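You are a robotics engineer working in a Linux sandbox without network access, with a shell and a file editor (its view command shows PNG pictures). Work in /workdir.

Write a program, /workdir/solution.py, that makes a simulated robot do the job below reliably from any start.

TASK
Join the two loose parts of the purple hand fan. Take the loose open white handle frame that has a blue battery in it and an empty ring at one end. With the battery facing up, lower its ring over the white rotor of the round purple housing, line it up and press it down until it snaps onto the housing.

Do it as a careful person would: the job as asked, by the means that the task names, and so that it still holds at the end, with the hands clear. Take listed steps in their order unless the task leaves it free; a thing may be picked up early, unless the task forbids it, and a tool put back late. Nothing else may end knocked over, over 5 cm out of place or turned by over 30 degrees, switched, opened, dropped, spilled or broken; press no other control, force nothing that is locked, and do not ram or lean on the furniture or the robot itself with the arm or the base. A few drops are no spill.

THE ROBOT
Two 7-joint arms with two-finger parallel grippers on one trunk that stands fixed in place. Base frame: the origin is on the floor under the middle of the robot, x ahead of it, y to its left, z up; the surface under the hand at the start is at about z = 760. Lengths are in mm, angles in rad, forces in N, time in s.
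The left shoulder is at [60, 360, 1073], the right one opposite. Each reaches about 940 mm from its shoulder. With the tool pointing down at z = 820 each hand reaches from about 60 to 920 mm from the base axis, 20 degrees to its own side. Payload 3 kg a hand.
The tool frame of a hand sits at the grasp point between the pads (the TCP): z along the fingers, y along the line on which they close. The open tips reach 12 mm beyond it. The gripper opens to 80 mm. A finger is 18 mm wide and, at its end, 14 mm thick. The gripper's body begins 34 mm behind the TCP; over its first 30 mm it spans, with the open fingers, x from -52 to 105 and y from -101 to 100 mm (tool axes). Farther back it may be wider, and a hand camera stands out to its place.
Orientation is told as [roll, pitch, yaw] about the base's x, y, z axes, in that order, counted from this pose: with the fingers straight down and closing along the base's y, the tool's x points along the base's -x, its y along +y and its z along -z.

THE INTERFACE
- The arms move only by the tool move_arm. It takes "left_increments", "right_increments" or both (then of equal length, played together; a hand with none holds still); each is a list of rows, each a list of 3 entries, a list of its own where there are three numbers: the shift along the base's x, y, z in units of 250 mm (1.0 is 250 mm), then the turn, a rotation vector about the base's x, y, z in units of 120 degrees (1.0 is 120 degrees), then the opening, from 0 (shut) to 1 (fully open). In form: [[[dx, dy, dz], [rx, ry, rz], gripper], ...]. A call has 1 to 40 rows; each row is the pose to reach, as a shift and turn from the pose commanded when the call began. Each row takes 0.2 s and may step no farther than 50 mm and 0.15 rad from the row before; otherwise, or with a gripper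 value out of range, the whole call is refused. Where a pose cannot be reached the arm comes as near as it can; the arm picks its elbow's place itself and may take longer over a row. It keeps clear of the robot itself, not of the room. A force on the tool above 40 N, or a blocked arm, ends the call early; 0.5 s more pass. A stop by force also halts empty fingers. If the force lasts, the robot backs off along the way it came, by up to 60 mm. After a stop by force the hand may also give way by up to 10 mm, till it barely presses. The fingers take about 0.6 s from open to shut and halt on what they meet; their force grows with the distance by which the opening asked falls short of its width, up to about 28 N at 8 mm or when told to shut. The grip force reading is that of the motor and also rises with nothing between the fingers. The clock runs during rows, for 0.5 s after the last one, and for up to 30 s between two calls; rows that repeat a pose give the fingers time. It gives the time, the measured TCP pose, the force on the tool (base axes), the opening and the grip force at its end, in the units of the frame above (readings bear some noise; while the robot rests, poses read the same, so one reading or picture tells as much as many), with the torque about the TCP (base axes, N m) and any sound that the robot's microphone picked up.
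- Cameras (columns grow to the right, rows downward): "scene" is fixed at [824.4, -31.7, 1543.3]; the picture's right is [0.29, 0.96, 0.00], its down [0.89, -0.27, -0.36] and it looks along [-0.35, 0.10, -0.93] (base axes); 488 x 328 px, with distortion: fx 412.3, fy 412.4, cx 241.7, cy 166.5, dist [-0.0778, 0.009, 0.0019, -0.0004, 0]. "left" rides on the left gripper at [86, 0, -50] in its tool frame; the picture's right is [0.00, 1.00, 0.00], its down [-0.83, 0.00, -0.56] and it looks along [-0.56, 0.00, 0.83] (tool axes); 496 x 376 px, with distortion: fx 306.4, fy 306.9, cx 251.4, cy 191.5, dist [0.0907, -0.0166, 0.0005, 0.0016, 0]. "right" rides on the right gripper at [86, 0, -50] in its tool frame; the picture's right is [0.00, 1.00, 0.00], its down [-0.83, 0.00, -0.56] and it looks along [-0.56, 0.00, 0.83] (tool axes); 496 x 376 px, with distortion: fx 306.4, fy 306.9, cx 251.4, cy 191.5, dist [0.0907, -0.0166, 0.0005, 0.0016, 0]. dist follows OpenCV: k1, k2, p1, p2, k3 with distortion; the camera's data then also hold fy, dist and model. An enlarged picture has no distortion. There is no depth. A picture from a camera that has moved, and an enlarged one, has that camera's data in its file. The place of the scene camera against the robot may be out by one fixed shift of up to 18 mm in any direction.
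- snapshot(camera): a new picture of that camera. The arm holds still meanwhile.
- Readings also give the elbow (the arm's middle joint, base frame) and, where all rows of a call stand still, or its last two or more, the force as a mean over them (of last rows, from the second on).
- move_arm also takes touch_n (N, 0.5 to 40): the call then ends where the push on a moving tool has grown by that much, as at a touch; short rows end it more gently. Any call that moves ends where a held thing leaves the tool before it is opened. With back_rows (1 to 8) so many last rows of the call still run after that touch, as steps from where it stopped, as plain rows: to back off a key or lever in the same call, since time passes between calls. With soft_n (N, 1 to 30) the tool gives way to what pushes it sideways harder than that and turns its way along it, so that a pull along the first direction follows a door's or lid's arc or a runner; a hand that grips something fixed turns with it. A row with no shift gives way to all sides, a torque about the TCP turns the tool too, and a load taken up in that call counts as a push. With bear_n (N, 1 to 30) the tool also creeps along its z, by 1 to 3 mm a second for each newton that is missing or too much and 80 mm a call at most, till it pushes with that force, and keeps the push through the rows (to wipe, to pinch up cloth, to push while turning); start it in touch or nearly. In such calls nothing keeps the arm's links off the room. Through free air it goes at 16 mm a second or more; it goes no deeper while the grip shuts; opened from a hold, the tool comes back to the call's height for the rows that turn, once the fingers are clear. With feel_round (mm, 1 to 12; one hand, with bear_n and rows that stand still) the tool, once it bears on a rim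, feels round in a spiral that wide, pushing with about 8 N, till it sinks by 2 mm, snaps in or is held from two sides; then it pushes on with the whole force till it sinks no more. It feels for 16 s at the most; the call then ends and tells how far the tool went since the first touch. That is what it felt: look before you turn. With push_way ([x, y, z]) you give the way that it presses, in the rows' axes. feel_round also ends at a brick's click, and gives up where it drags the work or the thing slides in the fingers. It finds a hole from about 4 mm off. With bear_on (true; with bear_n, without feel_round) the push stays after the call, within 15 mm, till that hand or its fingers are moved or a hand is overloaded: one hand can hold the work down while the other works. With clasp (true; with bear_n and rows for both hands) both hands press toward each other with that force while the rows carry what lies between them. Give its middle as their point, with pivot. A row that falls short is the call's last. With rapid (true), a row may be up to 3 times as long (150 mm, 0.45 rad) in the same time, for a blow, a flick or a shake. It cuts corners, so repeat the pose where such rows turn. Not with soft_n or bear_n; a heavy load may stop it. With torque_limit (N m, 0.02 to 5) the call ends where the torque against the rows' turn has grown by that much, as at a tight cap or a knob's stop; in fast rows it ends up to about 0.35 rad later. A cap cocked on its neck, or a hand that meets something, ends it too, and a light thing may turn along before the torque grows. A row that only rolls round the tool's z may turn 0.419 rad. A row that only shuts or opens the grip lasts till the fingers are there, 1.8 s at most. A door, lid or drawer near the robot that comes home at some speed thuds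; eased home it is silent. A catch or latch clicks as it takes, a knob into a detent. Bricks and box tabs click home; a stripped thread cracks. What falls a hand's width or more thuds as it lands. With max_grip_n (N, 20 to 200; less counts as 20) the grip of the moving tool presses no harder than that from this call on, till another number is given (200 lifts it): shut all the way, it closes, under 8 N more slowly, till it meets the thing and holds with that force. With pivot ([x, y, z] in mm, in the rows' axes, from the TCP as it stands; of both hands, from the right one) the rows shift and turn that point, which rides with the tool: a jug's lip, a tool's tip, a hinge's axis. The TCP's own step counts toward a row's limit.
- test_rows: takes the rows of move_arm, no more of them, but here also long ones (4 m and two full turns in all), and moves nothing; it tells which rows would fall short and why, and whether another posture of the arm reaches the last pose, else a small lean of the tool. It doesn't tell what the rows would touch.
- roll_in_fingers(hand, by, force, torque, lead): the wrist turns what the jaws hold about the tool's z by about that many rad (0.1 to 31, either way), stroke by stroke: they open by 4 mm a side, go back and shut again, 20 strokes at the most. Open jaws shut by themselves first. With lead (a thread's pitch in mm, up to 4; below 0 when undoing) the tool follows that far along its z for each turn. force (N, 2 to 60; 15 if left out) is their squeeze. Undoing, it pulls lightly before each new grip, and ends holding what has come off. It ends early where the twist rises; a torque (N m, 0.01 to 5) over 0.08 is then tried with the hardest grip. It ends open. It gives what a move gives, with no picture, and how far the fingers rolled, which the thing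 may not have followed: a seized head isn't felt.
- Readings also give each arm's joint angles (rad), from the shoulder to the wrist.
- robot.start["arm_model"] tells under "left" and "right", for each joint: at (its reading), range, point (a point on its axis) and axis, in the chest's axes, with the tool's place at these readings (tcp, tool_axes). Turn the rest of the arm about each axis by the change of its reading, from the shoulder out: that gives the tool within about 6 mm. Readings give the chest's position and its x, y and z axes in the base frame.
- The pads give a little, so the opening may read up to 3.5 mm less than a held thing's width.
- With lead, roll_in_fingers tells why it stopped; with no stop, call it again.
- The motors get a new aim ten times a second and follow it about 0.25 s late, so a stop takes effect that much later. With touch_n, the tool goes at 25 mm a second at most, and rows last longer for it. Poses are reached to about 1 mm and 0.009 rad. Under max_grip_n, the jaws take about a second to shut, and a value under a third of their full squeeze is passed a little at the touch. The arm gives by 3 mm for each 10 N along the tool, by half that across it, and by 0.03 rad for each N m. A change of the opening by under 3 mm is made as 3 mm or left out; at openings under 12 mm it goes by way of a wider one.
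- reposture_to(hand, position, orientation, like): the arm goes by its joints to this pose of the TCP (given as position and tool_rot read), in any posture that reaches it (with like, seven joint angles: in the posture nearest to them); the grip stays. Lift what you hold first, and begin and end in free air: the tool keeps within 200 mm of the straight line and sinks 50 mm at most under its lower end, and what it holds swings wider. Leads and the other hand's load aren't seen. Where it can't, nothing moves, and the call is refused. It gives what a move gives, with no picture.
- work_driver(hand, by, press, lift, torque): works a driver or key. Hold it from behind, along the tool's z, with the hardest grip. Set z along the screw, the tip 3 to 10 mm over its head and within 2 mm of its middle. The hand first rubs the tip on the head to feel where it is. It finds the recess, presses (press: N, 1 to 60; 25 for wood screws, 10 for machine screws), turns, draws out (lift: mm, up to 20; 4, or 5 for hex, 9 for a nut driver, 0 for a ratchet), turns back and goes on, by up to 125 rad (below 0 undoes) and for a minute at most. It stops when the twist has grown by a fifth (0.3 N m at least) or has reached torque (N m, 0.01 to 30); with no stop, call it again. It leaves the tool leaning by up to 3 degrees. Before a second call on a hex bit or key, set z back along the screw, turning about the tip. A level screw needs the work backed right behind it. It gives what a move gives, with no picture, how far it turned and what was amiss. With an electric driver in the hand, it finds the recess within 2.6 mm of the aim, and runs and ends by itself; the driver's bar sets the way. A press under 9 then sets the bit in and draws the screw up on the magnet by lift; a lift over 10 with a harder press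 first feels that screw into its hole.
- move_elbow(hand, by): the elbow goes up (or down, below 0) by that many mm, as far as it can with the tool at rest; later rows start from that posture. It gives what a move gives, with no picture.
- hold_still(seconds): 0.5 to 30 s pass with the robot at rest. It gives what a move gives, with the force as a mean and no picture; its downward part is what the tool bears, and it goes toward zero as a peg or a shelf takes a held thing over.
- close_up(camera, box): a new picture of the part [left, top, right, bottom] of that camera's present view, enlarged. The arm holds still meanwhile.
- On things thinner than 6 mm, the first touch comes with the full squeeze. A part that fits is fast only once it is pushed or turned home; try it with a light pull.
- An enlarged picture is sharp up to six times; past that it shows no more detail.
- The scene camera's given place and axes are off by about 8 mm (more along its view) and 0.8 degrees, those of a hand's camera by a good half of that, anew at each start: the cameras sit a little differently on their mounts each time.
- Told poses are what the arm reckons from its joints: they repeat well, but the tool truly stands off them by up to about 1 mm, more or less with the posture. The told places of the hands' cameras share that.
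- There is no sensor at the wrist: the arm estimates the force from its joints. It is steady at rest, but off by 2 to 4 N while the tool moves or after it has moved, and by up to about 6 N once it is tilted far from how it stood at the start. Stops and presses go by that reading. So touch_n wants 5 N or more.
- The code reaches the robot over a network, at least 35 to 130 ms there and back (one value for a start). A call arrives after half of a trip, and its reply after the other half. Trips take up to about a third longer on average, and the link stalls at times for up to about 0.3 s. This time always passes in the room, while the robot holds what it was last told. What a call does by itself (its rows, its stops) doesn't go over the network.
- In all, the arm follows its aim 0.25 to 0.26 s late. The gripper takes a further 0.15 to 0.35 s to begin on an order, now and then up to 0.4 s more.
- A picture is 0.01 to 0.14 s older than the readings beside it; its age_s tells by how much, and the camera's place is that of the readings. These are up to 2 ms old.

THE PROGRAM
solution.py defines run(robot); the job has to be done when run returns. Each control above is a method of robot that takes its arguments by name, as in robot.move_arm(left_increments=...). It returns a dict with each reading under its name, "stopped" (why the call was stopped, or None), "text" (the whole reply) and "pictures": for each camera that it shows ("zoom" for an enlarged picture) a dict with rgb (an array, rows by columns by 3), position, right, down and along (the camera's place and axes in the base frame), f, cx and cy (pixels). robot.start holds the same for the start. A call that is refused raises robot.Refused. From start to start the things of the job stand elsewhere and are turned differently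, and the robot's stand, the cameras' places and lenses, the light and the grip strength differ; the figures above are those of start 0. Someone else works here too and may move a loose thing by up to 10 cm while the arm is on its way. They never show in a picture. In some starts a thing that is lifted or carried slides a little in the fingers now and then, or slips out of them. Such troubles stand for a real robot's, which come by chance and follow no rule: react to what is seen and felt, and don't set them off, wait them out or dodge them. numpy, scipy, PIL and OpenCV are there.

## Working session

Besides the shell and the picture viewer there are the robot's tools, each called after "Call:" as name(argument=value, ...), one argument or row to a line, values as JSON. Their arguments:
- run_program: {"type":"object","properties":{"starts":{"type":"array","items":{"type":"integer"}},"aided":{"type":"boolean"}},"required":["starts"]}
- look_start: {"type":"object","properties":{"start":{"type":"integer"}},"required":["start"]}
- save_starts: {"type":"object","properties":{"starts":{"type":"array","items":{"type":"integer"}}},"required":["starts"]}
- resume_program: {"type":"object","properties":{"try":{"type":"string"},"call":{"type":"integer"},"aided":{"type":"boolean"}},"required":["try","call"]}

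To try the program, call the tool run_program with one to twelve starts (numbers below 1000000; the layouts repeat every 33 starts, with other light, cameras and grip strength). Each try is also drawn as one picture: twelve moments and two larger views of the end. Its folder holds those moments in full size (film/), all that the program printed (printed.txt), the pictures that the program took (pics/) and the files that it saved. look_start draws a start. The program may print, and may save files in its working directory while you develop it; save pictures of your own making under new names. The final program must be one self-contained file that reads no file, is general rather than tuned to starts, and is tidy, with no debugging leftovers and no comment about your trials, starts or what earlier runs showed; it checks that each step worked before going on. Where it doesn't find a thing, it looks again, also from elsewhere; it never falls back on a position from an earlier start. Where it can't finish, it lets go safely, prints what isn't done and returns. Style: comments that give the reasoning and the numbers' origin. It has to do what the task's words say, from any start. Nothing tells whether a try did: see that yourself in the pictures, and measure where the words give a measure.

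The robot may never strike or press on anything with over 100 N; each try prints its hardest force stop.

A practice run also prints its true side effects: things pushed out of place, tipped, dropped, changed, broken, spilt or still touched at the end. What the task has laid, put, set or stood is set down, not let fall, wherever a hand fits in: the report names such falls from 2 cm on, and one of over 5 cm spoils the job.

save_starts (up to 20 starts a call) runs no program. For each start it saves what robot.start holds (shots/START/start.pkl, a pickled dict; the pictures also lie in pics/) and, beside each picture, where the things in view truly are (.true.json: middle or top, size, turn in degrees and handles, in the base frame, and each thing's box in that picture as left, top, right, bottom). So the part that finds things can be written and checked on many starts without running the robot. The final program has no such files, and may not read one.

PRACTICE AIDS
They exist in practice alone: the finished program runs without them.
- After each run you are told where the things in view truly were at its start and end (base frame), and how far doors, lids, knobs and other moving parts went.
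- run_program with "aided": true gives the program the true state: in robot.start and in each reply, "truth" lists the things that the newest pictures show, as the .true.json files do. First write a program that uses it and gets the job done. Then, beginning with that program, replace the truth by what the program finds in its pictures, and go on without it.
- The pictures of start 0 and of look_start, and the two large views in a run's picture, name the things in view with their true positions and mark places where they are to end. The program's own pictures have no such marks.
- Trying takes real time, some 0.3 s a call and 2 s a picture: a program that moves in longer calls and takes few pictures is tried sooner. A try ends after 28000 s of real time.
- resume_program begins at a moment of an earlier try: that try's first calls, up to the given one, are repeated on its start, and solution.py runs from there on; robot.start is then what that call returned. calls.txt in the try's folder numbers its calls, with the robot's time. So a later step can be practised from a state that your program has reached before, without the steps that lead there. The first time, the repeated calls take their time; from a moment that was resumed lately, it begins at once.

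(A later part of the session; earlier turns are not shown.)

Call:
run_program(
  starts=[109,110,111,114,115,116,117,118,119,120,121,122],
)

```text
start 109: the program ran to its end; ended at 119 s after 51 calls; force stops 0; side effects: none; picture: runs/039_start109/film.png
truly, at the start (base frame, mm): motor housing middle [650.0, -162.0, 773.0], turned -43.0 degrees; small screw middle [504.0, -459.0, 761.0], turned 36.0 degrees; driver lever middle [448.0, -514.0, 802.0], turned to -0.0 degrees (shut 0.0, open 7.0); small screw middle [515.0, -471.0, 761.0], turned -162.0 degrees; motor lead middle [628.0, -196.0, 775.0]; motor plug middle [628.0, -220.0, 763.0], turned -57.0 degrees; square hanging loop middle [629.0, -226.0, 761.0], turned 159.0 degrees; electric screwdriver middle [440.0, -510.0, 778.0], turned -116.0 degrees; fan rotor middle [650.0, -162.0, 793.0], turned to 0.0 degrees (shut 0.0, open 360.0); cooling plate middle [605.0, -152.0, 762.0], turned -109.0 degrees; screw tray middle [670.0, -408.0, 773.0], turned -129.0 degrees; driver bit middle [539.0, -559.0, 778.0], turned to 0.0 degrees (shut 0.0, open 360.0); screw tray middle [745.0, -360.0, 773.0], turned -131.0 degrees; battery cell middle [768.0, 38.0, 772.0], turned -135.0 degrees; handle frame middle [793.0, 14.0, 771.0], turned -135.0 degrees; fan button middle [790.0, -8.0, 768.0], slid to -0.0 (shut 0.0, open 1.0)
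truly, at the end (base frame, mm): motor housing middle [651.0, -163.0, 776.0], turned -45.0 degrees; driver bit middle [539.0, -559.0, 778.0], turned to 0.0 degrees (shut 0.0, open 360.0); driver lever middle [448.0, -514.0, 802.0], turned to -0.0 degrees (shut 0.0, open 7.0); small screw middle [556.0, -489.0, 761.0], turned -149.0 degrees; small screw middle [556.0, -482.0, 761.0], turned 141.0 degrees; small screw middle [562.0, -472.0, 761.0], turned -124.0 degrees; small screw middle [554.0, -468.0, 761.0], turned 91.0 degrees; small screw middle [545.0, -469.0, 761.0], turned 81.0 degrees; small screw middle [538.0, -464.0, 761.0], turned -6.0 degrees; small screw middle [552.0, -456.0, 761.0], turned -94.0 degrees; small screw middle [544.0, -457.0, 761.0], turned -67.0 degrees; electric screwdriver middle [440.0, -510.0, 778.0], turned -116.0 degrees; screw tray middle [670.0, -408.0, 773.0], turned -129.0 degrees; air speed tester middle [492.0, -786.0, 778.0], turned -135.0 degrees; vane wheel middle [560.0, -800.0, 783.0], turned to 0.0 degrees (shut 0.0, open 360.0); rear shell middle [299.0, -615.0, 793.0], turned -131.0 degrees
truly, parts that move: driver lever turns from 0 (shut) to 7 (open) degrees: -0 at the start, -0 to -0 on the way, -0 at the end; fan rotor turns from 0 (shut) to 360 (open) degrees: 0 at the start, -0.1 to 0.1 on the way, -0.1 at the end; driver bit turns from 0 (shut) to 360 (open) degrees: 0 at the start, 0 to 0 on the way, 0 at the end; fan button slides from 0 (shut) to 1 (open) mm: -0 at the start, -0 to -0 on the way, -0 at the end; fan rotor turns from 0 (shut) to 360 (open) degrees: 0 at the start, 0 to 0 on the way, 0 at the end; fan rotor turns from 0 (shut) to 360 (open) degrees: -0 at the start, -0 to -0 on the way, -0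 at the end; long carton flap turns from 0 (shut) to 180 (open) degrees: 215.6 at the start, 215.6 to 215.6 on the way, 215.6 at the end; outer carton flap turns from 0 (shut) to 180 (open) degrees: 213.6 at the start, 213.6 to 213.6 on the way, 213.6 at the end
The frame is snapped onto the housing.

start 110: the program ran to its end; ended at 148 s after 68 calls; force stops 0; side effects: none; picture: runs/039_start110/film.png
truly, at the start (base frame, mm): motor housing middle [646.0, -333.0, 773.0], turned 130.0 degrees; direction slide middle [428.0, -522.0, 799.0], slid to 0.0 (shut 0.0, open 6.0); battery cell middle [803.0, 3.0, 772.0], turned -135.0 degrees; driver lever middle [484.0, -550.0, 802.0], turned to -0.0 degrees (shut 0.0, open 7.0); electric screwdriver middle [475.0, -546.0, 778.0], turned -116.0 degrees; handle frame middle [828.0, -22.0, 771.0], turned -135.0 degrees; fan rotor middle [646.0, -333.0, 793.0], turned to 0.0 degrees (shut 0.0, open 360.0); motor lead middle [672.0, -299.0, 778.0]; square hanging loop middle [664.0, -262.0, 761.0], turned 159.0 degrees; motor plug middle [677.0, -284.0, 764.0], turned 102.0 degrees; cooling plate middle [689.0, -348.0, 762.0], turned 64.0 degrees; rear shell middle [334.0, -650.0, 793.0], turned -131.0 degrees; driver bit middle [574.0, -595.0, 778.0], turned to 0.0 degrees (shut 0.0, open 360.0); handle frame middle [334.0, -650.0, 781.0], turned -131.0 degrees; fan rotor middle [372.0, -683.0, 796.0], turned to -0.0 degrees (shut 0.0, open 360.0); screw tray middle [705.0, -443.0, 773.0], turned -129.0 degrees
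truly, at the end (base frame, mm): motor housing middle [647.0, -332.0, 776.0], turned 130.0 degrees; driver lever middle [484.0, -550.0, 802.0], turned to -0.0 degrees (shut 0.0, open 7.0); driver bit middle [574.0, -595.0, 778.0], turned to 0.0 degrees (shut 0.0, open 360.0); small screw middle [567.0, -507.0, 761.0], turned -166.0 degrees; small screw middle [559.0, -507.0, 761.0], turned 126.0 degrees; electric screwdriver middle [475.0, -546.0, 778.0], turned -116.0 degrees; small screw middle [574.0, -499.0, 761.0], turned -6.0 degrees; small screw middle [561.0, -501.0, 761.0], turned -26.0 degrees; small screw middle [550.0, -507.0, 761.0], turned -162.0 degrees; small screw middle [562.0, -498.0, 761.0], turned 150.0 degrees; small screw middle [579.0, -493.0, 761.0], turned -67.0 degrees; small screw middle [573.0, -494.0, 761.0], turned 142.0 degrees; small screw middle [562.0, -494.0, 761.0], turned -23.0 degrees; small screw middle [553.0, -498.0, 761.0], turned 115.0 degrees; small screw middle [587.0, -492.0, 761.0], turned -94.0 degrees; small screw middle [571.0, -487.0, 761.0], turned 28.0 degrees
truly, parts that move: direction slide slides from 0 (shut) to 6 (open) mm: 0 at the start, 0 to 0 on the way, 0 at the end; driver lever turns from 0 (shut) to 7 (open) degrees: -0 at the start, -0 to -0 on the way, -0 at the end; fan rotor turns from 0 (shut) to 360 (open) degrees: 0 at the start, 0 to 0 on the way, 0 at the end; driver bit turns from 0 (shut) to 360 (open) degrees: 0 at the start, 0 to 0 on the way, 0 at the end; fan rotor turns from 0 (shut) to 360 (open) degrees: -0 at the start, -0 to -0 on the way, -0 at the end; fan rotor turns from 0 (shut) to 360 (open) degrees: 0 at the start, -0.6 to 0 on the way, -0.5 at the end; fan button slides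 from 0 (shut) to 1 (open) mm: -0 at the start, -0 to -0 on the way, -0 at the end; fan rotor turns from 0 (shut) to 360 (open) degrees: -0 at the start, -0 to -0 on the way, -0 at the end
The frame is snapped onto the housing.

start 111: the program ran to its end; ended at 424 s after 211 calls; force stops 0; side effects: none; picture: runs/039_start111/film.png
truly, at the start (base frame, mm): motor housing middle [894.0, -229.0, 773.0], turned -85.0 degrees; driver lever middle [484.0, -479.0, 802.0], turned to -0.0 degrees (shut 0.0, open 7.0); electric screwdriver middle [475.0, -475.0, 778.0], turned -116.0 degrees; screw tray middle [705.0, -373.0, 773.0], turned -129.0 degrees; square hanging loop middle [664.0, -191.0, 761.0], turned 159.0 degrees; driver bit middle [574.0, -524.0, 778.0], turned to 0.0 degrees (shut 0.0, open 360.0); screw tray middle [780.0, -325.0, 773.0], turned -131.0 degrees; battery cell middle [803.0, 74.0, 772.0], turned -135.0 degrees; rear shell middle [334.0, -580.0, 793.0], turned -131.0 degrees; handle frame middle [828.0, 49.0, 771.0], turned -135.0 degrees; fan button middle [826.0, 27.0, 768.0], slid to -0.0 (shut 0.0, open 1.0); hand fan middle [374.0, -614.0, 776.0], turned -131.0 degrees; motor plug middle [840.0, -258.0, 763.0], turned -97.0 degrees; motor lead middle [854.0, -240.0, 775.0]
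truly, at the end (base frame, mm): motor housing middle [882.0, -212.0, 776.0], turned -85.0 degrees; driver bit middle [574.0, -524.0, 778.0], turned to 0.0 degrees (shut 0.0, open 360.0); driver lever middle [484.0, -479.0, 802.0], turned to -0.0 degrees (shut 0.0, open 7.0); electric screwdriver middle [475.0, -475.0, 778.0], turned -116.0 degrees; small screw middle [591.0, -453.0, 761.0], turned -149.0 degrees; small screw middle [591.0, -447.0, 761.0], turned 141.0 degrees; small screw middle [567.0, -436.0, 761.0], turned -166.0 degrees; small screw middle [597.0, -437.0, 761.0], turned -124.0 degrees; small screw middle [559.0, -437.0, 761.0], turned 126.0 degrees; small screw middle [550.0, -436.0, 761.0], turned -162.0 degrees; small screw middle [581.0, -433.0, 761.0], turned 81.0 degrees; small screw middle [590.0, -432.0, 761.0], turned 91.0 degrees; small screw middle [561.0, -430.0, 761.0], turned -26.0 degrees; small screw middle [574.0, -428.0, 761.0], turned -6.0 degrees; small screw middle [563.0, -427.0, 761.0], turned 150.0 degrees; small screw middle [553.0, -427.0, 761.0], turned 115.0 degrees
truly, parts that move: driver lever turns from 0 (shut) to 7 (open) degrees: -0 at the start, -0 to -0 on the way, -0 at the end; driver bit turns from 0 (shut) to 360 (open) degrees: 0 at the start, 0 to 0 on the way, 0 at the end; fan button slides from 0 (shut) to 1 (open) mm: -0 at the start, -0 to -0 on the way, -0 at the end; long carton flap turns from 0 (shut) to 180 (open) degrees: 215.6 at the start, 215.6 to 215.6 on the way, 215.6 at the end; fan rotor turns from 0 (shut) to 360 (open) degrees: 0 at the start, 0 to 0 on the way, 0 at the end; fan rotor turns from 0 (shut) to 360 (open) degrees: -0 at the start, -0 to -0 on the way, -0 at the end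; vane wheel turns from 0 (shut) to 360 (open) degrees: 0 at the start, 0 to 0 on the way, 0 at the end; fan rotor turns from 0 (shut) to 360 (open) degrees: -0 at the start, -0 to 0.7 on the way, 0.6 at the end
Trouble: the left arm was stopped: stopped in row 8 (left hand): the held thing left the tool; the commanded pose is now the measured one.
Trouble: the right arm was stopped: stopped in row 6 (right hand): the held thing left the tool; the commanded pose is now the measured one.
Trouble: the right arm was stopped: stopped in row 7 (right hand): the held thing left the tool; the commanded pose is now the measured one.
Trouble: the right arm was stopped: stopped in row 5 (right hand): the held thing left the tool; the commanded pose is now the measured one.
The frame is snapped onto the housing.

start 114: the program ran to its end; ended at 140 s after 68 calls; force stops 0; side effects: none; picture: runs/039_start114/film.png
truly, at the start (base frame, mm): motor housing middle [649.0, -97.0, 773.0], turned 154.0 degrees; square hanging loop middle [593.0, -262.0, 761.0], turned 159.0 degrees; fan rotor middle [649.0, -97.0, 793.0], turned to -0.0 degrees (shut 0.0, open 360.0); battery cell middle [733.0, 3.0, 772.0], turned -135.0 degrees; motor lead middle [661.0, -61.0, 770.0]; small screw middle [479.0, -450.0, 761.0], turned 16.0 degrees; cooling plate middle [695.0, -93.0, 762.0], turned 88.0 degrees; screw tray middle [634.0, -443.0, 773.0], turned -129.0 degrees; motor plug middle [655.0, -47.0, 749.0], turned 143.0 degrees; screw tray middle [709.0, -396.0, 773.0], turned -131.0 degrees; handle frame middle [757.0, -22.0, 771.0], turned -135.0 degrees; long carton flap middle [664.0, 336.0, 648.0], turned to 215.6 degrees (shut 0.0, open 180.0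); fan button middle [755.0, -44.0, 768.0], slid to -0.0 (shut 0.0, open 1.0); round hanging loop middle [800.0, -147.0, 769.0], turned -115.0 degrees; outer carton flap middle [672.0, 333.0, 622.0], turned to 213.6 degrees (shut 0.0, open 180.0); electric screwdriver middle [405.0, -546.0, 778.0], turned -116.0 degrees
truly, at the end (base frame, mm): motor housing middle [652.0, -88.0, 776.0], turned 133.0 degrees; driver bit middle [504.0, -595.0, 778.0], turned to 0.0 degrees (shut 0.0, open 360.0); small screw middle [521.0, -524.0, 761.0], turned -149.0 degrees; small screw middle [521.0, -517.0, 761.0], turned 141.0 degrees; small screw middle [526.0, -507.0, 761.0], turned -124.0 degrees; screw tray middle [634.0, -443.0, 773.0], turned -129.0 degrees; electric screwdriver middle [405.0, -546.0, 778.0], turned -116.0 degrees; screw tray middle [709.0, -396.0, 773.0], turned -131.0 degrees; air speed tester middle [457.0, -821.0, 778.0], turned -135.0 degrees; square hanging loop middle [593.0, -262.0, 761.0], turned 159.0 degrees; long carton flap middle [664.0, 336.0, 648.0], turned to 215.6 degrees (shut 0.0, open 180.0)
truly, parts that move: fan rotor turns from 0 (shut) to 360 (open) degrees: -0 at the start, -0 to -0 on the way, 0 at the end; long carton flap turns from 0 (shut) to 180 (open) degrees: 215.6 at the start, 215.6 to 215.6 on the way, 215.6 at the end; fan button slides from 0 (shut) to 1 (open) mm: -0 at the start, -0 to -0 on the way, -0 at the end; outer carton flap turns from 0 (shut) to 180 (open) degrees: 213.6 at the start, 213.6 to 213.6 on the way, 213.6 at the end; fan rotor turns from 0 (shut) to 360 (open) degrees: -0 at the start, -0 to -0 on the way, -0 at the end; fan rotor turns from 0 (shut) to 360 (open) degrees: -0 at the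 start, -0 to -0 on the way, -0 at the end; driver bit turns from 0 (shut) to 360 (open) degrees: 0 at the start, 0 to 0 on the way, 0 at the end; fan rotor turns from 0 (shut) to 360 (open) degrees: 0 at the start, 0 to 0.2 on the way, 0.2 at the end
The frame is snapped onto the housing.

start 115: the program ran to its end; ended at 204 s after 85 calls; force stops 0; side effects: none; picture: runs/039_start115/film.png
truly, at the start (base frame, mm): motor housing middle [832.0, -194.0, 773.0], turned -54.0 degrees; direction slide middle [428.0, -452.0, 799.0], slid to 0.0 (shut 0.0, open 6.0); driver lever middle [484.0, -479.0, 802.0], turned to -0.0 degrees (shut 0.0, open 7.0); electric screwdriver middle [475.0, -475.0, 778.0], turned -116.0 degrees; square hanging loop middle [664.0, -191.0, 761.0], turned 159.0 degrees; driver bit middle [574.0, -524.0, 778.0], turned to 0.0 degrees (shut 0.0, open 360.0); screw tray middle [705.0, -373.0, 773.0], turned -129.0 degrees; rear shell middle [334.0, -580.0, 793.0], turned -131.0 degrees; round hanging loop middle [268.0, -522.0, 769.0], turned -131.0 degrees; handle frame middle [334.0, -580.0, 781.0], turned -131.0 degrees; screwdriver plug middle [593.0, -239.0, 660.0], turned -135.0 degrees; battery cell middle [803.0, 74.0, 772.0], turned -135.0 degrees; hand fan middle [374.0, -614.0, 776.0], turned -131.0 degrees; handle frame middle [828.0, 49.0, 771.0], turned -135.0 degrees; screw tray middle [780.0, -325.0, 773.0], turned -131.0 degrees
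truly, at the end (base frame, mm): motor housing middle [821.0, -194.0, 776.0], turned -63.0 degrees; driver bit middle [574.0, -524.0, 778.0], turned to 0.0 degrees (shut 0.0, open 360.0); driver lever middle [484.0, -479.0, 802.0], turned to -0.0 degrees (shut 0.0, open 7.0); electric screwdriver middle [475.0, -475.0, 778.0], turned -116.0 degrees; small screw middle [591.0, -453.0, 761.0], turned -149.0 degrees; small screw middle [591.0, -447.0, 761.0], turned 141.0 degrees; small screw middle [597.0, -437.0, 761.0], turned -124.0 degrees; small screw middle [567.0, -436.0, 761.0], turned -166.0 degrees; small screw middle [559.0, -437.0, 761.0], turned 126.0 degrees; small screw middle [581.0, -433.0, 761.0], turned 81.0 degrees; small screw middle [590.0, -432.0, 761.0], turned 91.0 degrees; small screw middle [561.0, -430.0, 761.0], turned -26.0 degrees; small screw middle [574.0, -428.0, 761.0], turned -6.0 degrees; small screw middle [563.0, -427.0, 761.0], turned 150.0 degrees; small screw middle [579.0, -422.0, 761.0], turned -67.0 degrees; small screw middle [573.0, -423.0, 761.0], turned 142.0 degrees
truly, parts that move: direction slide slides from 0 (shut) to 6 (open) mm: 0 at the start, 0 to 0 on the way, 0 at the end; driver lever turns from 0 (shut) to 7 (open) degrees: -0 at the start, -0 to -0 on the way, -0 at the end; driver bit turns from 0 (shut) to 360 (open) degrees: 0 at the start, 0 to 0 on the way, 0 at the end; long carton flap turns from 0 (shut) to 180 (open) degrees: 215.6 at the start, 215.6 to 215.6 on the way, 215.6 at the end; fan rotor turns from 0 (shut) to 360 (open) degrees: 0 at the start, 0 to 0 on the way, 0 at the end; fan rotor turns from 0 (shut) to 360 (open) degrees: -0 at the start, -0 to -0 on the way, -0 at the end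; fan button slides from 0 (shut) to 1 (open) mm: -0 at the start, -0 to -0 on the way, -0 at the end; fan rotor turns from 0 (shut) to 360 (open) degrees: 0 at the start, -1 to 0 on the way, -1 at the end
The frame is snapped onto the housing.

start 116: the program ran to its end; ended at 106 s after 52 calls; force stops 0; side effects: none; picture: runs/039_start116/film.png
truly, at the start (base frame, mm): motor housing middle [796.0, -328.0, 773.0], turned -120.0 degrees; square hanging loop middle [629.0, -297.0, 761.0], turned 159.0 degrees; small screw middle [521.0, -508.0, 761.0], turned 36.0 degrees; small screw middle [505.0, -515.0, 761.0], turned -159.0 degrees; small screw middle [518.0, -521.0, 761.0], turned -118.0 degrees; small screw middle [524.0, -524.0, 761.0], turned 50.0 degrees; small screw middle [504.0, -529.0, 761.0], turned 36.0 degrees; small screw middle [518.0, -533.0, 761.0], turned 115.0 degrees; small screw middle [527.0, -533.0, 761.0], turned 150.0 degrees; small screw middle [526.0, -536.0, 761.0], turned -26.0 degrees; small screw middle [515.0, -542.0, 761.0], turned -162.0 degrees; driver lever middle [449.0, -585.0, 802.0], turned to -0.0 degrees (shut 0.0, open 7.0); screw tray middle [670.0, -479.0, 773.0], turned -129.0 degrees; electric screwdriver middle [440.0, -581.0, 778.0], turned -116.0 degrees; motor plug middle [736.0, -321.0, 763.0], turned -132.0 degrees; motor lead middle [758.0, -314.0, 775.0]
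truly, at the end (base frame, mm): motor housing middle [796.0, -328.0, 776.0], turned -121.0 degrees; driver lever middle [449.0, -585.0, 802.0], turned to -0.0 degrees (shut 0.0, open 7.0); driver bit middle [539.0, -630.0, 778.0], turned to 0.0 degrees (shut 0.0, open 360.0); small screw middle [556.0, -553.0, 761.0], turned 141.0 degrees; small screw middle [556.0, -559.0, 761.0], turned -149.0 degrees; small screw middle [545.0, -539.0, 761.0], turned 81.0 degrees; small screw middle [544.0, -528.0, 761.0], turned -67.0 degrees; small screw middle [538.0, -534.0, 761.0], turned -6.0 degrees; small screw middle [537.0, -529.0, 761.0], turned 142.0 degrees; small screw middle [532.0, -542.0, 761.0], turned -166.0 degrees; small screw middle [536.0, -522.0, 761.0], turned 28.0 degrees; small screw middle [526.0, -536.0, 761.0], turned -26.0 degrees; small screw middle [527.0, -533.0, 761.0], turned 150.0 degrees; small screw middle [527.0, -529.0, 761.0], turned -23.0 degrees; small screw middle [530.0, -522.0, 761.0], turned 71.0 degrees; small screw middle [524.0, -543.0, 761.0], turned 126.0 degrees
truly, parts that move: driver lever turns from 0 (shut) to 7 (open) degrees: -0 at the start, -0 to -0 on the way, -0 at the end; fan rotor turns from 0 (shut) to 360 (open) degrees: 0 at the start, 0 to 0 on the way, 0 at the end; fan rotor turns from 0 (shut) to 360 (open) degrees: -0 at the start, -0 to -0 on the way, -0 at the end; fan button slides from 0 (shut) to 1 (open) mm: -0 at the start, -0 to -0 on the way, -0 at the end; fan rotor turns from 0 (shut) to 360 (open) degrees: 0 at the start, -0.3 to 0 on the way, -0.2 at the end; driver bit turns from 0 (shut) to 360 (open) degrees: 0 at the start, 0 to 0 on the way, 0 at the end
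The frame is snapped onto the housing.

start 117: the program ran to its end; ended at 147 s after 64 calls; force stops 0; side effects: none; picture: runs/039_start117/film.png
truly, at the start (base frame, mm): motor housing middle [695.0, -88.0, 773.0], turned 119.0 degrees; battery cell middle [768.0, 38.0, 772.0], turned -135.0 degrees; square hanging loop middle [629.0, -226.0, 761.0], turned 159.0 degrees; screw tray middle [670.0, -408.0, 773.0], turned -129.0 degrees; handle frame middle [793.0, 14.0, 771.0], turned -135.0 degrees; small screw middle [521.0, -438.0, 761.0], turned 36.0 degrees; small screw middle [529.0, -442.0, 761.0], turned -109.0 degrees; small screw middle [525.0, -444.0, 761.0], turned -123.0 degrees; small screw middle [536.0, -452.0, 761.0], turned 28.0 degrees; small screw middle [530.0, -451.0, 761.0], turned 71.0 degrees; small screw middle [552.0, -456.0, 761.0], turned -94.0 degrees; small screw middle [544.0, -457.0, 761.0], turned -67.0 degrees; small screw middle [523.0, -453.0, 761.0], turned 50.0 degrees; motor plug middle [732.0, -40.0, 763.0], turned 107.0 degrees; small screw middle [537.0, -458.0, 761.0], turned 142.0 degrees; small screw middle [518.0, -451.0, 761.0], turned -118.0 degrees
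truly, at the end (base frame, mm): motor housing middle [694.0, -101.0, 776.0], turned 148.0 degrees; driver bit middle [539.0, -559.0, 778.0], turned to 0.0 degrees (shut 0.0, open 360.0); driver lever middle [448.0, -514.0, 802.0], turned to -0.0 degrees (shut 0.0, open 7.0); small screw middle [556.0, -489.0, 761.0], turned -149.0 degrees; small screw middle [556.0, -482.0, 761.0], turned 141.0 degrees; small screw middle [562.0, -472.0, 761.0], turned -124.0 degrees; small screw middle [554.0, -468.0, 761.0], turned 91.0 degrees; small screw middle [545.0, -469.0, 761.0], turned 81.0 degrees; small screw middle [532.0, -471.0, 761.0], turned -166.0 degrees; small screw middle [538.0, -464.0, 761.0], turned -6.0 degrees; small screw middle [552.0, -456.0, 761.0], turned -94.0 degrees; small screw middle [544.0, -457.0, 761.0], turned -67.0 degrees; small screw middle [537.0, -458.0, 761.0], turned 142.0 degrees; small screw middle [536.0, -452.0, 761.0], turned 28.0 degrees; electric screwdriver middle [440.0, -510.0, 778.0], turned -116.0 degrees; screw tray middle [670.0, -408.0, 773.0], turned -129.0 degrees
truly, parts that move: fan rotor turns from 0 (shut) to 360 (open) degrees: 0 at the start, 0 to 0 on the way, 0 at the end; fan button slides from 0 (shut) to 1 (open) mm: -0 at the start, -0 to -0 on the way, -0 at the end; fan rotor turns from 0 (shut) to 360 (open) degrees: -0 at the start, -0 to -0 on the way, -0 at the end; long carton flap turns from 0 (shut) to 180 (open) degrees: 215.6 at the start, 215.6 to 215.6 on the way, 215.6 at the end; driver bit turns from 0 (shut) to 360 (open) degrees: 0 at the start, 0 to 0 on the way, 0 at the end; driver lever turns from 0 (shut) to 7 (open) degrees: -0 at the start, -0 to -0 on the way, -0 at the end;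 vane wheel turns from 0 (shut) to 360 (open) degrees: 0 at the start, 0 to 0 on the way, 0 at the end; fan rotor turns from 0 (shut) to 360 (open) degrees: 0 at the start, 0 to 0.2 on the way, 0.2 at the end
The frame is snapped onto the housing.

start 118: the program ran to its end; ended at 164 s after 67 calls; force stops 0; side effects: none; picture: runs/039_start118/film.png
truly, at the start (base frame, mm): motor housing middle [747.0, -46.0, 773.0], turned 169.0 degrees; small screw middle [550.0, -379.0, 761.0], turned 16.0 degrees; square hanging loop middle [664.0, -191.0, 761.0], turned 159.0 degrees; small screw middle [557.0, -402.0, 761.0], turned 36.0 degrees; small screw middle [560.0, -408.0, 761.0], turned -123.0 degrees; small screw middle [541.0, -409.0, 761.0], turned -159.0 degrees; small screw middle [566.0, -416.0, 761.0], turned 71.0 degrees; small screw middle [571.0, -416.0, 761.0], turned 28.0 degrees; small screw middle [559.0, -417.0, 761.0], turned 50.0 degrees; small screw middle [553.0, -415.0, 761.0], turned -118.0 degrees; small screw middle [573.0, -423.0, 761.0], turned 142.0 degrees; small screw middle [579.0, -422.0, 761.0], turned -67.0 degrees; small screw middle [562.0, -423.0, 761.0], turned -23.0 degrees; screw tray middle [705.0, -373.0, 773.0], turned -129.0 degrees; small screw middle [539.0, -423.0, 761.0], turned 36.0 degrees; small screw middle [563.0, -427.0, 761.0], turned 150.0 degrees
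truly, at the end (base frame, mm): motor housing middle [747.0, -42.0, 776.0], turned 158.0 degrees; driver bit middle [574.0, -524.0, 778.0], turned to 0.0 degrees (shut 0.0, open 360.0); driver lever middle [484.0, -479.0, 802.0], turned to -0.0 degrees (shut 0.0, open 7.0); electric screwdriver middle [475.0, -475.0, 778.0], turned -116.0 degrees; small screw middle [591.0, -453.0, 761.0], turned -149.0 degrees; small screw middle [591.0, -447.0, 761.0], turned 141.0 degrees; small screw middle [567.0, -436.0, 761.0], turned -166.0 degrees; small screw middle [597.0, -437.0, 761.0], turned -124.0 degrees; small screw middle [559.0, -437.0, 761.0], turned 126.0 degrees; small screw middle [550.0, -436.0, 761.0], turned -162.0 degrees; small screw middle [581.0, -433.0, 761.0], turned 81.0 degrees; small screw middle [590.0, -432.0, 761.0], turned 91.0 degrees; small screw middle [561.0, -430.0, 761.0], turned -26.0 degrees; small screw middle [574.0, -428.0, 761.0], turned -6.0 degrees; small screw middle [563.0, -427.0, 761.0], turned 150.0 degrees; small screw middle [553.0, -427.0, 761.0], turned 115.0 degrees
truly, parts that move: fan rotor turns from 0 (shut) to 360 (open) degrees: 0 at the start, 0 to 0 on the way, 0 at the end; fan button slides from 0 (shut) to 1 (open) mm: -0 at the start, -0 to -0 on the way, -0 at the end; fan rotor turns from 0 (shut) to 360 (open) degrees: -0 at the start, -0 to -0 on the way, -0 at the end; long carton flap turns from 0 (shut) to 180 (open) degrees: 215.6 at the start, 215.6 to 215.6 on the way, 215.6 at the end; fan rotor turns from 0 (shut) to 360 (open) degrees: 0 at the start, 0 to 0 on the way, 0 at the end; fan rotor turns from 0 (shut) to 360 (open) degrees: 0 at the start, 0 to 0 on the way, 0 at the end; fan rotor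 turns from 0 (shut) to 360 (open) degrees: 0 at the start, 0 to 0 on the way, 0 at the end; fan rotor turns from 0 (shut) to 360 (open) degrees: 0 at the start, 0 to 0 on the way, 0 at the end
The frame is snapped onto the housing.

start 119: the program ran to its end; ended at 173 s after 97 calls; force stops 0; side effects: none; picture: runs/039_start119/film.png
truly, at the start (base frame, mm): motor housing middle [586.0, 186.0, 773.0], turned -95.0 degrees; battery cell middle [466.0, 570.0, 772.0], turned -90.0 degrees; fan button middle [515.0, 553.0, 768.0], slid to -0.0 (shut 0.0, open 1.0); handle frame middle [501.0, 570.0, 771.0], turned -90.0 degrees; round hanging loop middle [620.0, 511.0, 769.0], turned -70.0 degrees; direction slide middle [572.0, -67.0, 799.0], slid to 0.0 (shut 0.0, open 6.0); fan rotor middle [586.0, 186.0, 793.0], turned to 0.0 degrees (shut 0.0, open 360.0); driver lever middle [631.0, -47.0, 802.0], turned to -0.0 degrees (shut 0.0, open 7.0); motor lead middle [545.0, 182.0, 775.0]; motor plug middle [528.0, 167.0, 763.0], turned -107.0 degrees; electric screwdriver middle [622.0, -50.0, 778.0], turned -71.0 degrees; handle frame middle [702.0, 541.0, 781.0], turned -70.0 degrees; square hanging loop middle [555.0, 284.0, 761.0], turned -156.0 degrees; rear shell middle [702.0, 541.0, 793.0], turned -70.0 degrees; cooling plate middle [566.0, 227.0, 762.0], turned -161.0 degrees; cooling plate middle [716.0, 576.0, 762.0], turned -108.0 degrees
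truly, at the end (base frame, mm): motor housing middle [588.0, 185.0, 776.0], turned -96.0 degrees; packed fan box middle [575.0, -605.0, 799.0], turned -90.0 degrees; rear shell middle [599.0, -498.0, 779.0], turned -92.0 degrees; box lid middle [575.0, -761.0, 881.0], turned to 100.0 degrees (shut 0.0, open 170.0); rear shell middle [702.0, 541.0, 793.0], turned -70.0 degrees; fan rotor middle [636.0, -420.0, 796.0], turned to 0.0 degrees (shut 0.0, open 360.0); fan button middle [601.0, -439.0, 780.0], slid to -0.0 (shut 0.0, open 1.0); motor lead middle [602.0, -423.0, 787.0]; handle frame middle [702.0, 541.0, 781.0], turned -70.0 degrees; motor plug middle [593.0, -415.0, 784.0], turned -88.0 degrees; battery cell middle [551.0, -423.0, 777.0], turned -88.0 degrees; handle frame middle [586.0, -422.0, 781.0], turned -88.0 degrees; fan rotor middle [749.0, 558.0, 796.0], turned to -0.0 degrees (shut 0.0, open 360.0); rubber stamp middle [735.0, -585.0, 798.0], turned -90.0 degrees; empty fan box middle [575.0, -715.0, 799.0], turned -90.0 degrees; open hand fan middle [638.0, -420.0, 776.0], turned -88.0 degrees
truly, parts that move: fan button slides from 0 (shut) to 1 (open) mm: -0 at the start, -0 to -0 on the way, -0 at the end; direction slide slides from 0 (shut) to 6 (open) mm: 0 at the start, 0 to 0 on the way, 0 at the end; fan rotor turns from 0 (shut) to 360 (open) degrees: 0 at the start, -0.2 to 0.1 on the way, 0.1 at the end; driver lever turns from 0 (shut) to 7 (open) degrees: -0 at the start, -0 to -0 on the way, -0 at the end; fan rotor turns from 0 (shut) to 360 (open) degrees: -0 at the start, -0 to -0 on the way, -0 at the end; fan rotor turns from 0 (shut) to 360 (open) degrees: -0 at the start, -0 to -0 on the way, -0 at the end; fan rotor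 turns from 0 (shut) to 360 (open) degrees: 0 at the start, 0 to 0 on the way, 0 at the end; driver bit turns from 0 (shut) to 360 (open) degrees: 0 at the start, 0 to 0 on the way, 0 at the end
The frame is snapped onto the housing.

start 120: the program ran to its end; ended at 168 s after 73 calls; force stops 0; side effects: none; picture: runs/039_start120/film.png
truly, at the start (base frame, mm): motor housing middle [817.0, -214.0, 773.0], turned -113.0 degrees; small screw middle [514.0, -414.0, 761.0], turned 16.0 degrees; small screw middle [505.0, -445.0, 761.0], turned -159.0 degrees; small screw middle [525.0, -444.0, 761.0], turned -123.0 degrees; small screw middle [518.0, -451.0, 761.0], turned -118.0 degrees; small screw middle [504.0, -459.0, 761.0], turned 36.0 degrees; small screw middle [518.0, -462.0, 761.0], turned 115.0 degrees; driver lever middle [448.0, -515.0, 802.0], turned to -0.0 degrees (shut 0.0, open 7.0); small screw middle [515.0, -471.0, 761.0], turned -162.0 degrees; small screw middle [524.0, -472.0, 761.0], turned 126.0 degrees; small screw middle [532.0, -471.0, 761.0], turned -166.0 degrees; small screw middle [545.0, -469.0, 761.0], turned 81.0 degrees; electric screwdriver middle [440.0, -510.0, 778.0], turned -116.0 degrees; square hanging loop middle [629.0, -226.0, 761.0], turned 159.0 degrees; screw tray middle [670.0, -408.0, 773.0], turned -129.0 degrees; driver bit middle [539.0, -559.0, 778.0], turned to 0.0 degrees (shut 0.0, open 360.0)
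truly, at the end (base frame, mm): motor housing middle [817.0, -214.0, 776.0], turned -114.0 degrees; driver bit middle [539.0, -559.0, 778.0], turned to 0.0 degrees (shut 0.0, open 360.0); driver lever middle [448.0, -515.0, 802.0], turned to -0.0 degrees (shut 0.0, open 7.0); small screw middle [556.0, -489.0, 761.0], turned -149.0 degrees; small screw middle [556.0, -482.0, 761.0], turned 141.0 degrees; small screw middle [561.0, -472.0, 761.0], turned -124.0 degrees; small screw middle [554.0, -468.0, 761.0], turned 91.0 degrees; small screw middle [545.0, -469.0, 761.0], turned 81.0 degrees; small screw middle [538.0, -464.0, 761.0], turned -6.0 degrees; small screw middle [552.0, -456.0, 761.0], turned -94.0 degrees; small screw middle [544.0, -457.0, 761.0], turned -67.0 degrees; electric screwdriver middle [440.0, -510.0, 778.0], turned -116.0 degrees; screw tray middle [670.0, -408.0, 773.0], turned -129.0 degrees; air speed tester middle [492.0, -786.0, 778.0], turned -135.0 degrees; fan rotor middle [336.0, -648.0, 796.0], turned to -0.0 degrees (shut 0.0, open 360.0); vane wheel middle [560.0, -800.0, 783.0], turned to 0.0 degrees (shut 0.0, open 360.0)
truly, parts that move: driver lever turns from 0 (shut) to 7 (open) degrees: -0 at the start, -0 to -0 on the way, -0 at the end; driver bit turns from 0 (shut) to 360 (open) degrees: 0 at the start, 0 to 0 on the way, 0 at the end; fan rotor turns from 0 (shut) to 360 (open) degrees: 0 at the start, 0 to 0.1 on the way, 0.1 at the end; fan rotor turns from 0 (shut) to 360 (open) degrees: -0 at the start, -0 to -0 on the way, -0 at the end; fan button slides from 0 (shut) to 1 (open) mm: -0 at the start, -0 to -0 on the way, -0 at the end; long carton flap turns from 0 (shut) to 180 (open) degrees: 215.6 at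 the start, 215.6 to 215.6 on the way, 215.6 at the end; fan rotor turns from 0 (shut) to 360 (open) degrees: 0 at the start, 0 to 0.6 on the way, -0 at the end; outer carton flap turns from 0 (shut) to 180 (open) degrees: 213.6 at the start, 213.6 to 213.6 on the way, 213.6 at the end
The frame is snapped onto the housing.

start 121: the program ran to its end; ended at 116 s after 52 calls; force stops 0; side effects: none; picture: runs/039_start121/film.png
truly, at the start (base frame, mm): motor housing middle [791.0, -320.0, 773.0], turned 83.0 degrees; small screw middle [517.0, -492.0, 761.0], turned -94.0 degrees; small screw middle [479.0, -450.0, 761.0], turned 16.0 degrees; small screw middle [494.0, -477.0, 761.0], turned -109.0 degrees; small screw middle [500.0, -487.0, 761.0], turned 28.0 degrees; small screw middle [486.0, -473.0, 761.0], turned 36.0 degrees; small screw middle [509.0, -493.0, 761.0], turned -67.0 degrees; small screw middle [495.0, -487.0, 761.0], turned 71.0 degrees; small screw middle [490.0, -479.0, 761.0], turned -123.0 degrees; small screw middle [502.0, -494.0, 761.0], turned 142.0 degrees; small screw middle [519.0, -503.0, 761.0], turned 91.0 degrees; small screw middle [488.0, -488.0, 761.0], turned 50.0 degrees; small screw middle [503.0, -499.0, 761.0], turned -6.0 degrees; small screw middle [510.0, -504.0, 761.0], turned 81.0 degrees; small screw middle [526.0, -507.0, 761.0], turned -124.0 degrees; small screw middle [491.0, -494.0, 761.0], turned -23.0 degrees
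truly, at the end (base frame, mm): motor housing middle [791.0, -320.0, 776.0], turned 81.0 degrees; driver bit middle [504.0, -595.0, 778.0], turned to 0.0 degrees (shut 0.0, open 360.0); small screw middle [521.0, -524.0, 761.0], turned -149.0 degrees; small screw middle [521.0, -517.0, 761.0], turned 141.0 degrees; small screw middle [526.0, -507.0, 761.0], turned -124.0 degrees; small screw middle [519.0, -503.0, 761.0], turned 91.0 degrees; small screw middle [517.0, -492.0, 761.0], turned -94.0 degrees; screw tray middle [634.0, -443.0, 773.0], turned -129.0 degrees; electric screwdriver middle [405.0, -546.0, 778.0], turned -116.0 degrees; screw tray middle [709.0, -396.0, 773.0], turned -131.0 degrees; air speed tester middle [457.0, -821.0, 778.0], turned -135.0 degrees; rear shell middle [698.0, 587.0, 663.0], turned 135.0 degrees; rear shell middle [676.0, 635.0, 663.0], turned -45.0 degrees; fan rotor middle [794.0, -320.0, 796.0], turned to 0.5 degrees (shut 0.0, open 360.0); square hanging loop middle [593.0, -262.0, 761.0], turned 159.0 degrees; cooling plate middle [806.0, -360.0, 762.0], turned 23.0 degrees
truly, parts that move: fan rotor turns from 0 (shut) to 360 (open) degrees: 0 at the start, 0 to 0 on the way, 0 at the end; fan rotor turns from 0 (shut) to 360 (open) degrees: -0 at the start, -0 to -0 on the way, -0 at the end; fan button slides from 0 (shut) to 1 (open) mm: -0 at the start, -0 to -0 on the way, -0 at the end; fan rotor turns from 0 (shut) to 360 (open) degrees: 0 at the start, 0 to 0.5 on the way, 0.5 at the end; driver bit turns from 0 (shut) to 360 (open) degrees: 0 at the start, 0 to 0 on the way, 0 at the end
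The frame is snapped onto the housing.

start 122: the program ran to its end; ended at 72 s after 37 calls; force stops 0; side effects: none; picture: runs/039_start122/film.png
truly, at the start (base frame, mm): motor housing middle [705.0, -83.0, 773.0], turned 151.0 degrees; square hanging loop middle [593.0, -262.0, 761.0], turned 159.0 degrees; fan rotor middle [705.0, -83.0, 793.0], turned to 0.0 degrees (shut 0.0, open 360.0); small screw middle [610.0, -424.0, 780.0], turned -64.0 degrees; small screw middle [600.0, -429.0, 780.0], turned -48.0 degrees; small screw middle [611.0, -431.0, 780.0], turned -95.0 degrees; small screw middle [593.0, -430.0, 780.0], turned -53.0 degrees; small screw middle [604.0, -432.0, 780.0], turned -131.0 degrees; small screw middle [622.0, -433.0, 780.0], turned -47.0 degrees; small screw middle [615.0, -434.0, 780.0], turned -63.0 degrees; small screw middle [585.0, -431.0, 780.0], turned -77.0 degrees; screw tray middle [709.0, -396.0, 773.0], turned -131.0 degrees; small screw middle [608.0, -435.0, 780.0], turned -56.0 degrees; small screw middle [600.0, -436.0, 780.0], turned -75.0 degrees; small screw middle [611.0, -438.0, 780.0], turned -85.0 degrees; small screw middle [604.0, -439.0, 780.0], turned -117.0 degrees
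truly, at the end (base frame, mm): motor housing middle [706.0, -82.0, 776.0], turned 151.0 degrees; driver bit middle [504.0, -595.0, 778.0], turned to 0.0 degrees (shut 0.0, open 360.0); small screw middle [521.0, -524.0, 761.0], turned -149.0 degrees; small screw middle [521.0, -517.0, 761.0], turned 141.0 degrees; small screw middle [526.0, -507.0, 761.0], turned -124.0 degrees; screw tray middle [634.0, -443.0, 773.0], turned -129.0 degrees; electric screwdriver middle [405.0, -546.0, 778.0], turned -116.0 degrees; screw tray middle [709.0, -396.0, 773.0], turned -131.0 degrees; air speed tester middle [457.0, -821.0, 778.0], turned -135.0 degrees; rear shell middle [698.0, 587.0, 663.0], turned 135.0 degrees; rear shell middle [676.0, 635.0, 663.0], turned -45.0 degrees; square hanging loop middle [593.0, -262.0, 761.0], turned 159.0 degrees; rear shell middle [772.0, 516.0, 663.0], turned 135.0 degrees; rear shell middle [748.0, 563.0, 663.0], turned -45.0 degrees; rear shell middle [822.0, 493.0, 663.0], turned -44.0 degrees; long carton flap middle [664.0, 336.0, 648.0], turned to 215.6 degrees (shut 0.0, open 180.0)
truly, parts that move: fan rotor turns from 0 (shut) to 360 (open) degrees: 0 at the start, -0.1 to 0 on the way, -0.1 at the end; fan rotor turns from 0 (shut) to 360 (open) degrees: 0 at the start, 0 to 0 on the way, 0 at the end; fan button slides from 0 (shut) to 1 (open) mm: -0 at the start, -0 to -0 on the way, -0 at the end; fan rotor turns from 0 (shut) to 360 (open) degrees: -0 at the start, -0 to -0 on the way, -0 at the end; long carton flap turns from 0 (shut) to 180 (open) degrees: 215.6 at the start, 215.6 to 215.6 on the way, 215.6 at the end; driver bit turns from 0 (shut) to 360 (open) degrees: 0 at the start, 0 to 0 on the way, 0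 at the end
The frame is snapped onto the housing.
```

View /workdir/runs/039_start111/film.png

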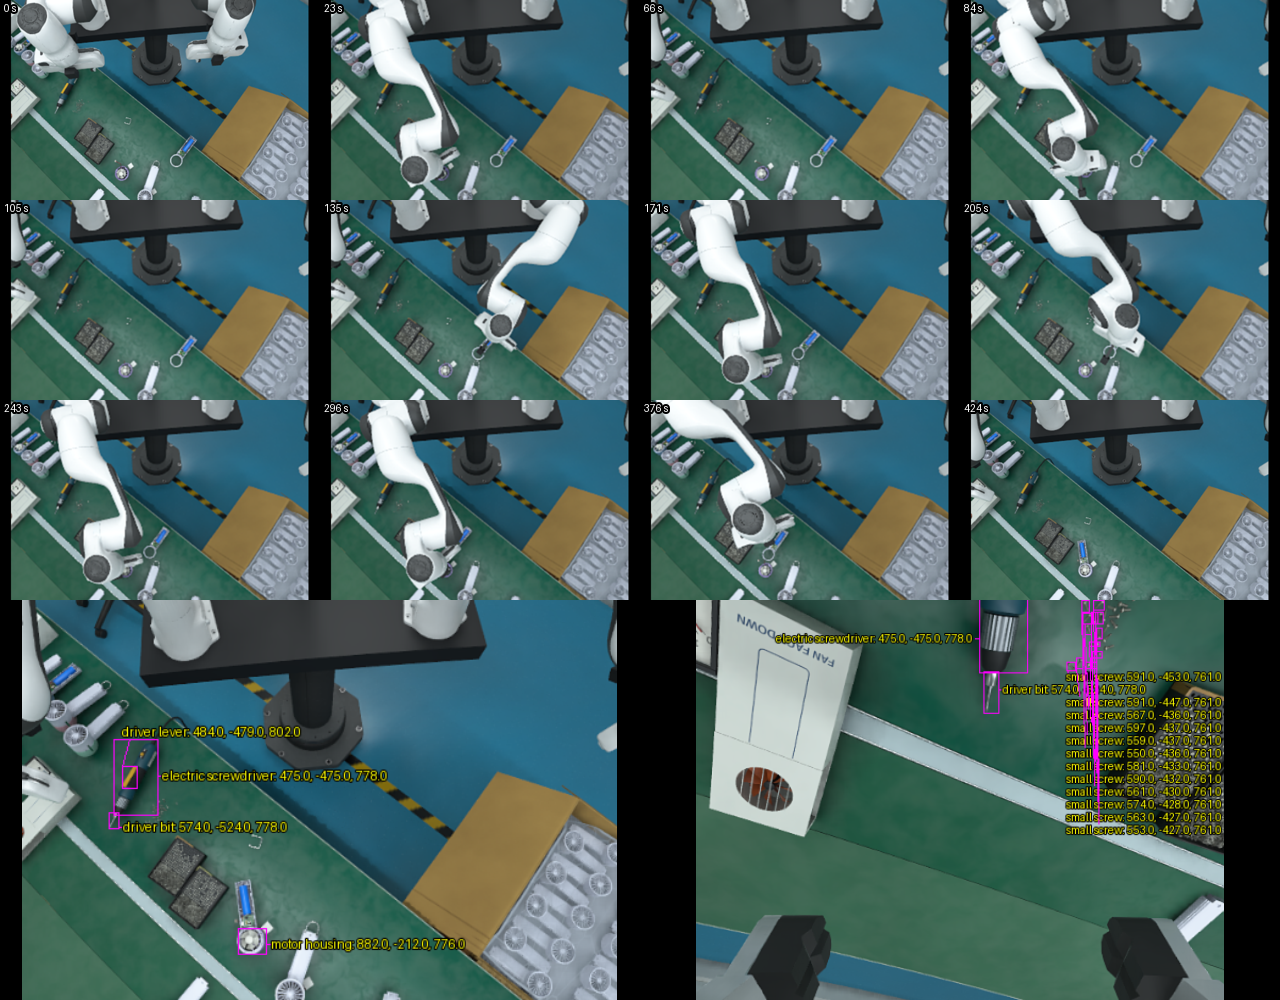

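```bash
cd /workdir && ls runs/039_start111 runs/039_start111/film; ls runs/039_start111/pics | tail -5; for s in 109 110 111 114 115 116 117 118 119 120 121 122; do echo -n "$s: "; grep -ci snap runs/039_start$s/calls.txt; done; tail -8 runs/039_start111/calls.txt | cut -c1-250
```

```text
runs/039_start111:
calls.txt
film
film.png
pics
printed.txt
solution.py

runs/039_start111/film:
00_0s.png
01_23s.png
02_66s.png
03_84s.png
04_105s.png
05_135s.png
06_171s.png
07_205s.png
08_243s.png
09_296s.png
10_376s.png
11_424s.png
232_right.png
237_right.json
237_right.png
243_right.json
243_right.png
109: 12
110: 17
111: 57
114: 12
115: 17
116: 14
117: 13
118: 13
119: 35
120: 17
121: 15
122: 8
204 407.5 s move_arm
205 408.9 s move_arm
206 413.1 s move_arm
207 414.7 s move_arm
208 416.0 s move_arm
209 416.1 s snapshot
210 421.2 s move_arm
211 424.1 s move_arm
```

```bash
cd /workdir && cat > dev/montage_end.py <<'E'
import glob,sys,cv2,numpy as np
runs=sorted(glob.glob('runs/'+sys.argv[1]+'*'))
tiles=[]
for r in runs:
    p=sorted(glob.glob(r+'/pics/*.png'))[-1]
    im=cv2.imread(p); h,w=im.shape[:2]
    im=cv2.resize(im[h//2-150:h//2+170,w//2-130:w//2+130],None,fx=1.2,fy=1.2,interpolation=cv2.INTER_CUBIC)
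    cv2.putText(im,r.split('start')[-1],(5,22),0,0.8,(0,255,255),2)
    tiles.append(im)
while len(tiles)%4: tiles.append(np.zeros_like(tiles[0]))
cv2.imwrite('dev/end_'+sys.argv[1]+'.png',np.vstack([np.hstack(tiles[i:i+4]) for i in range(0,len(tiles),4)]))
E
python dev/montage_end.py 039
```

```text
(no output)
```

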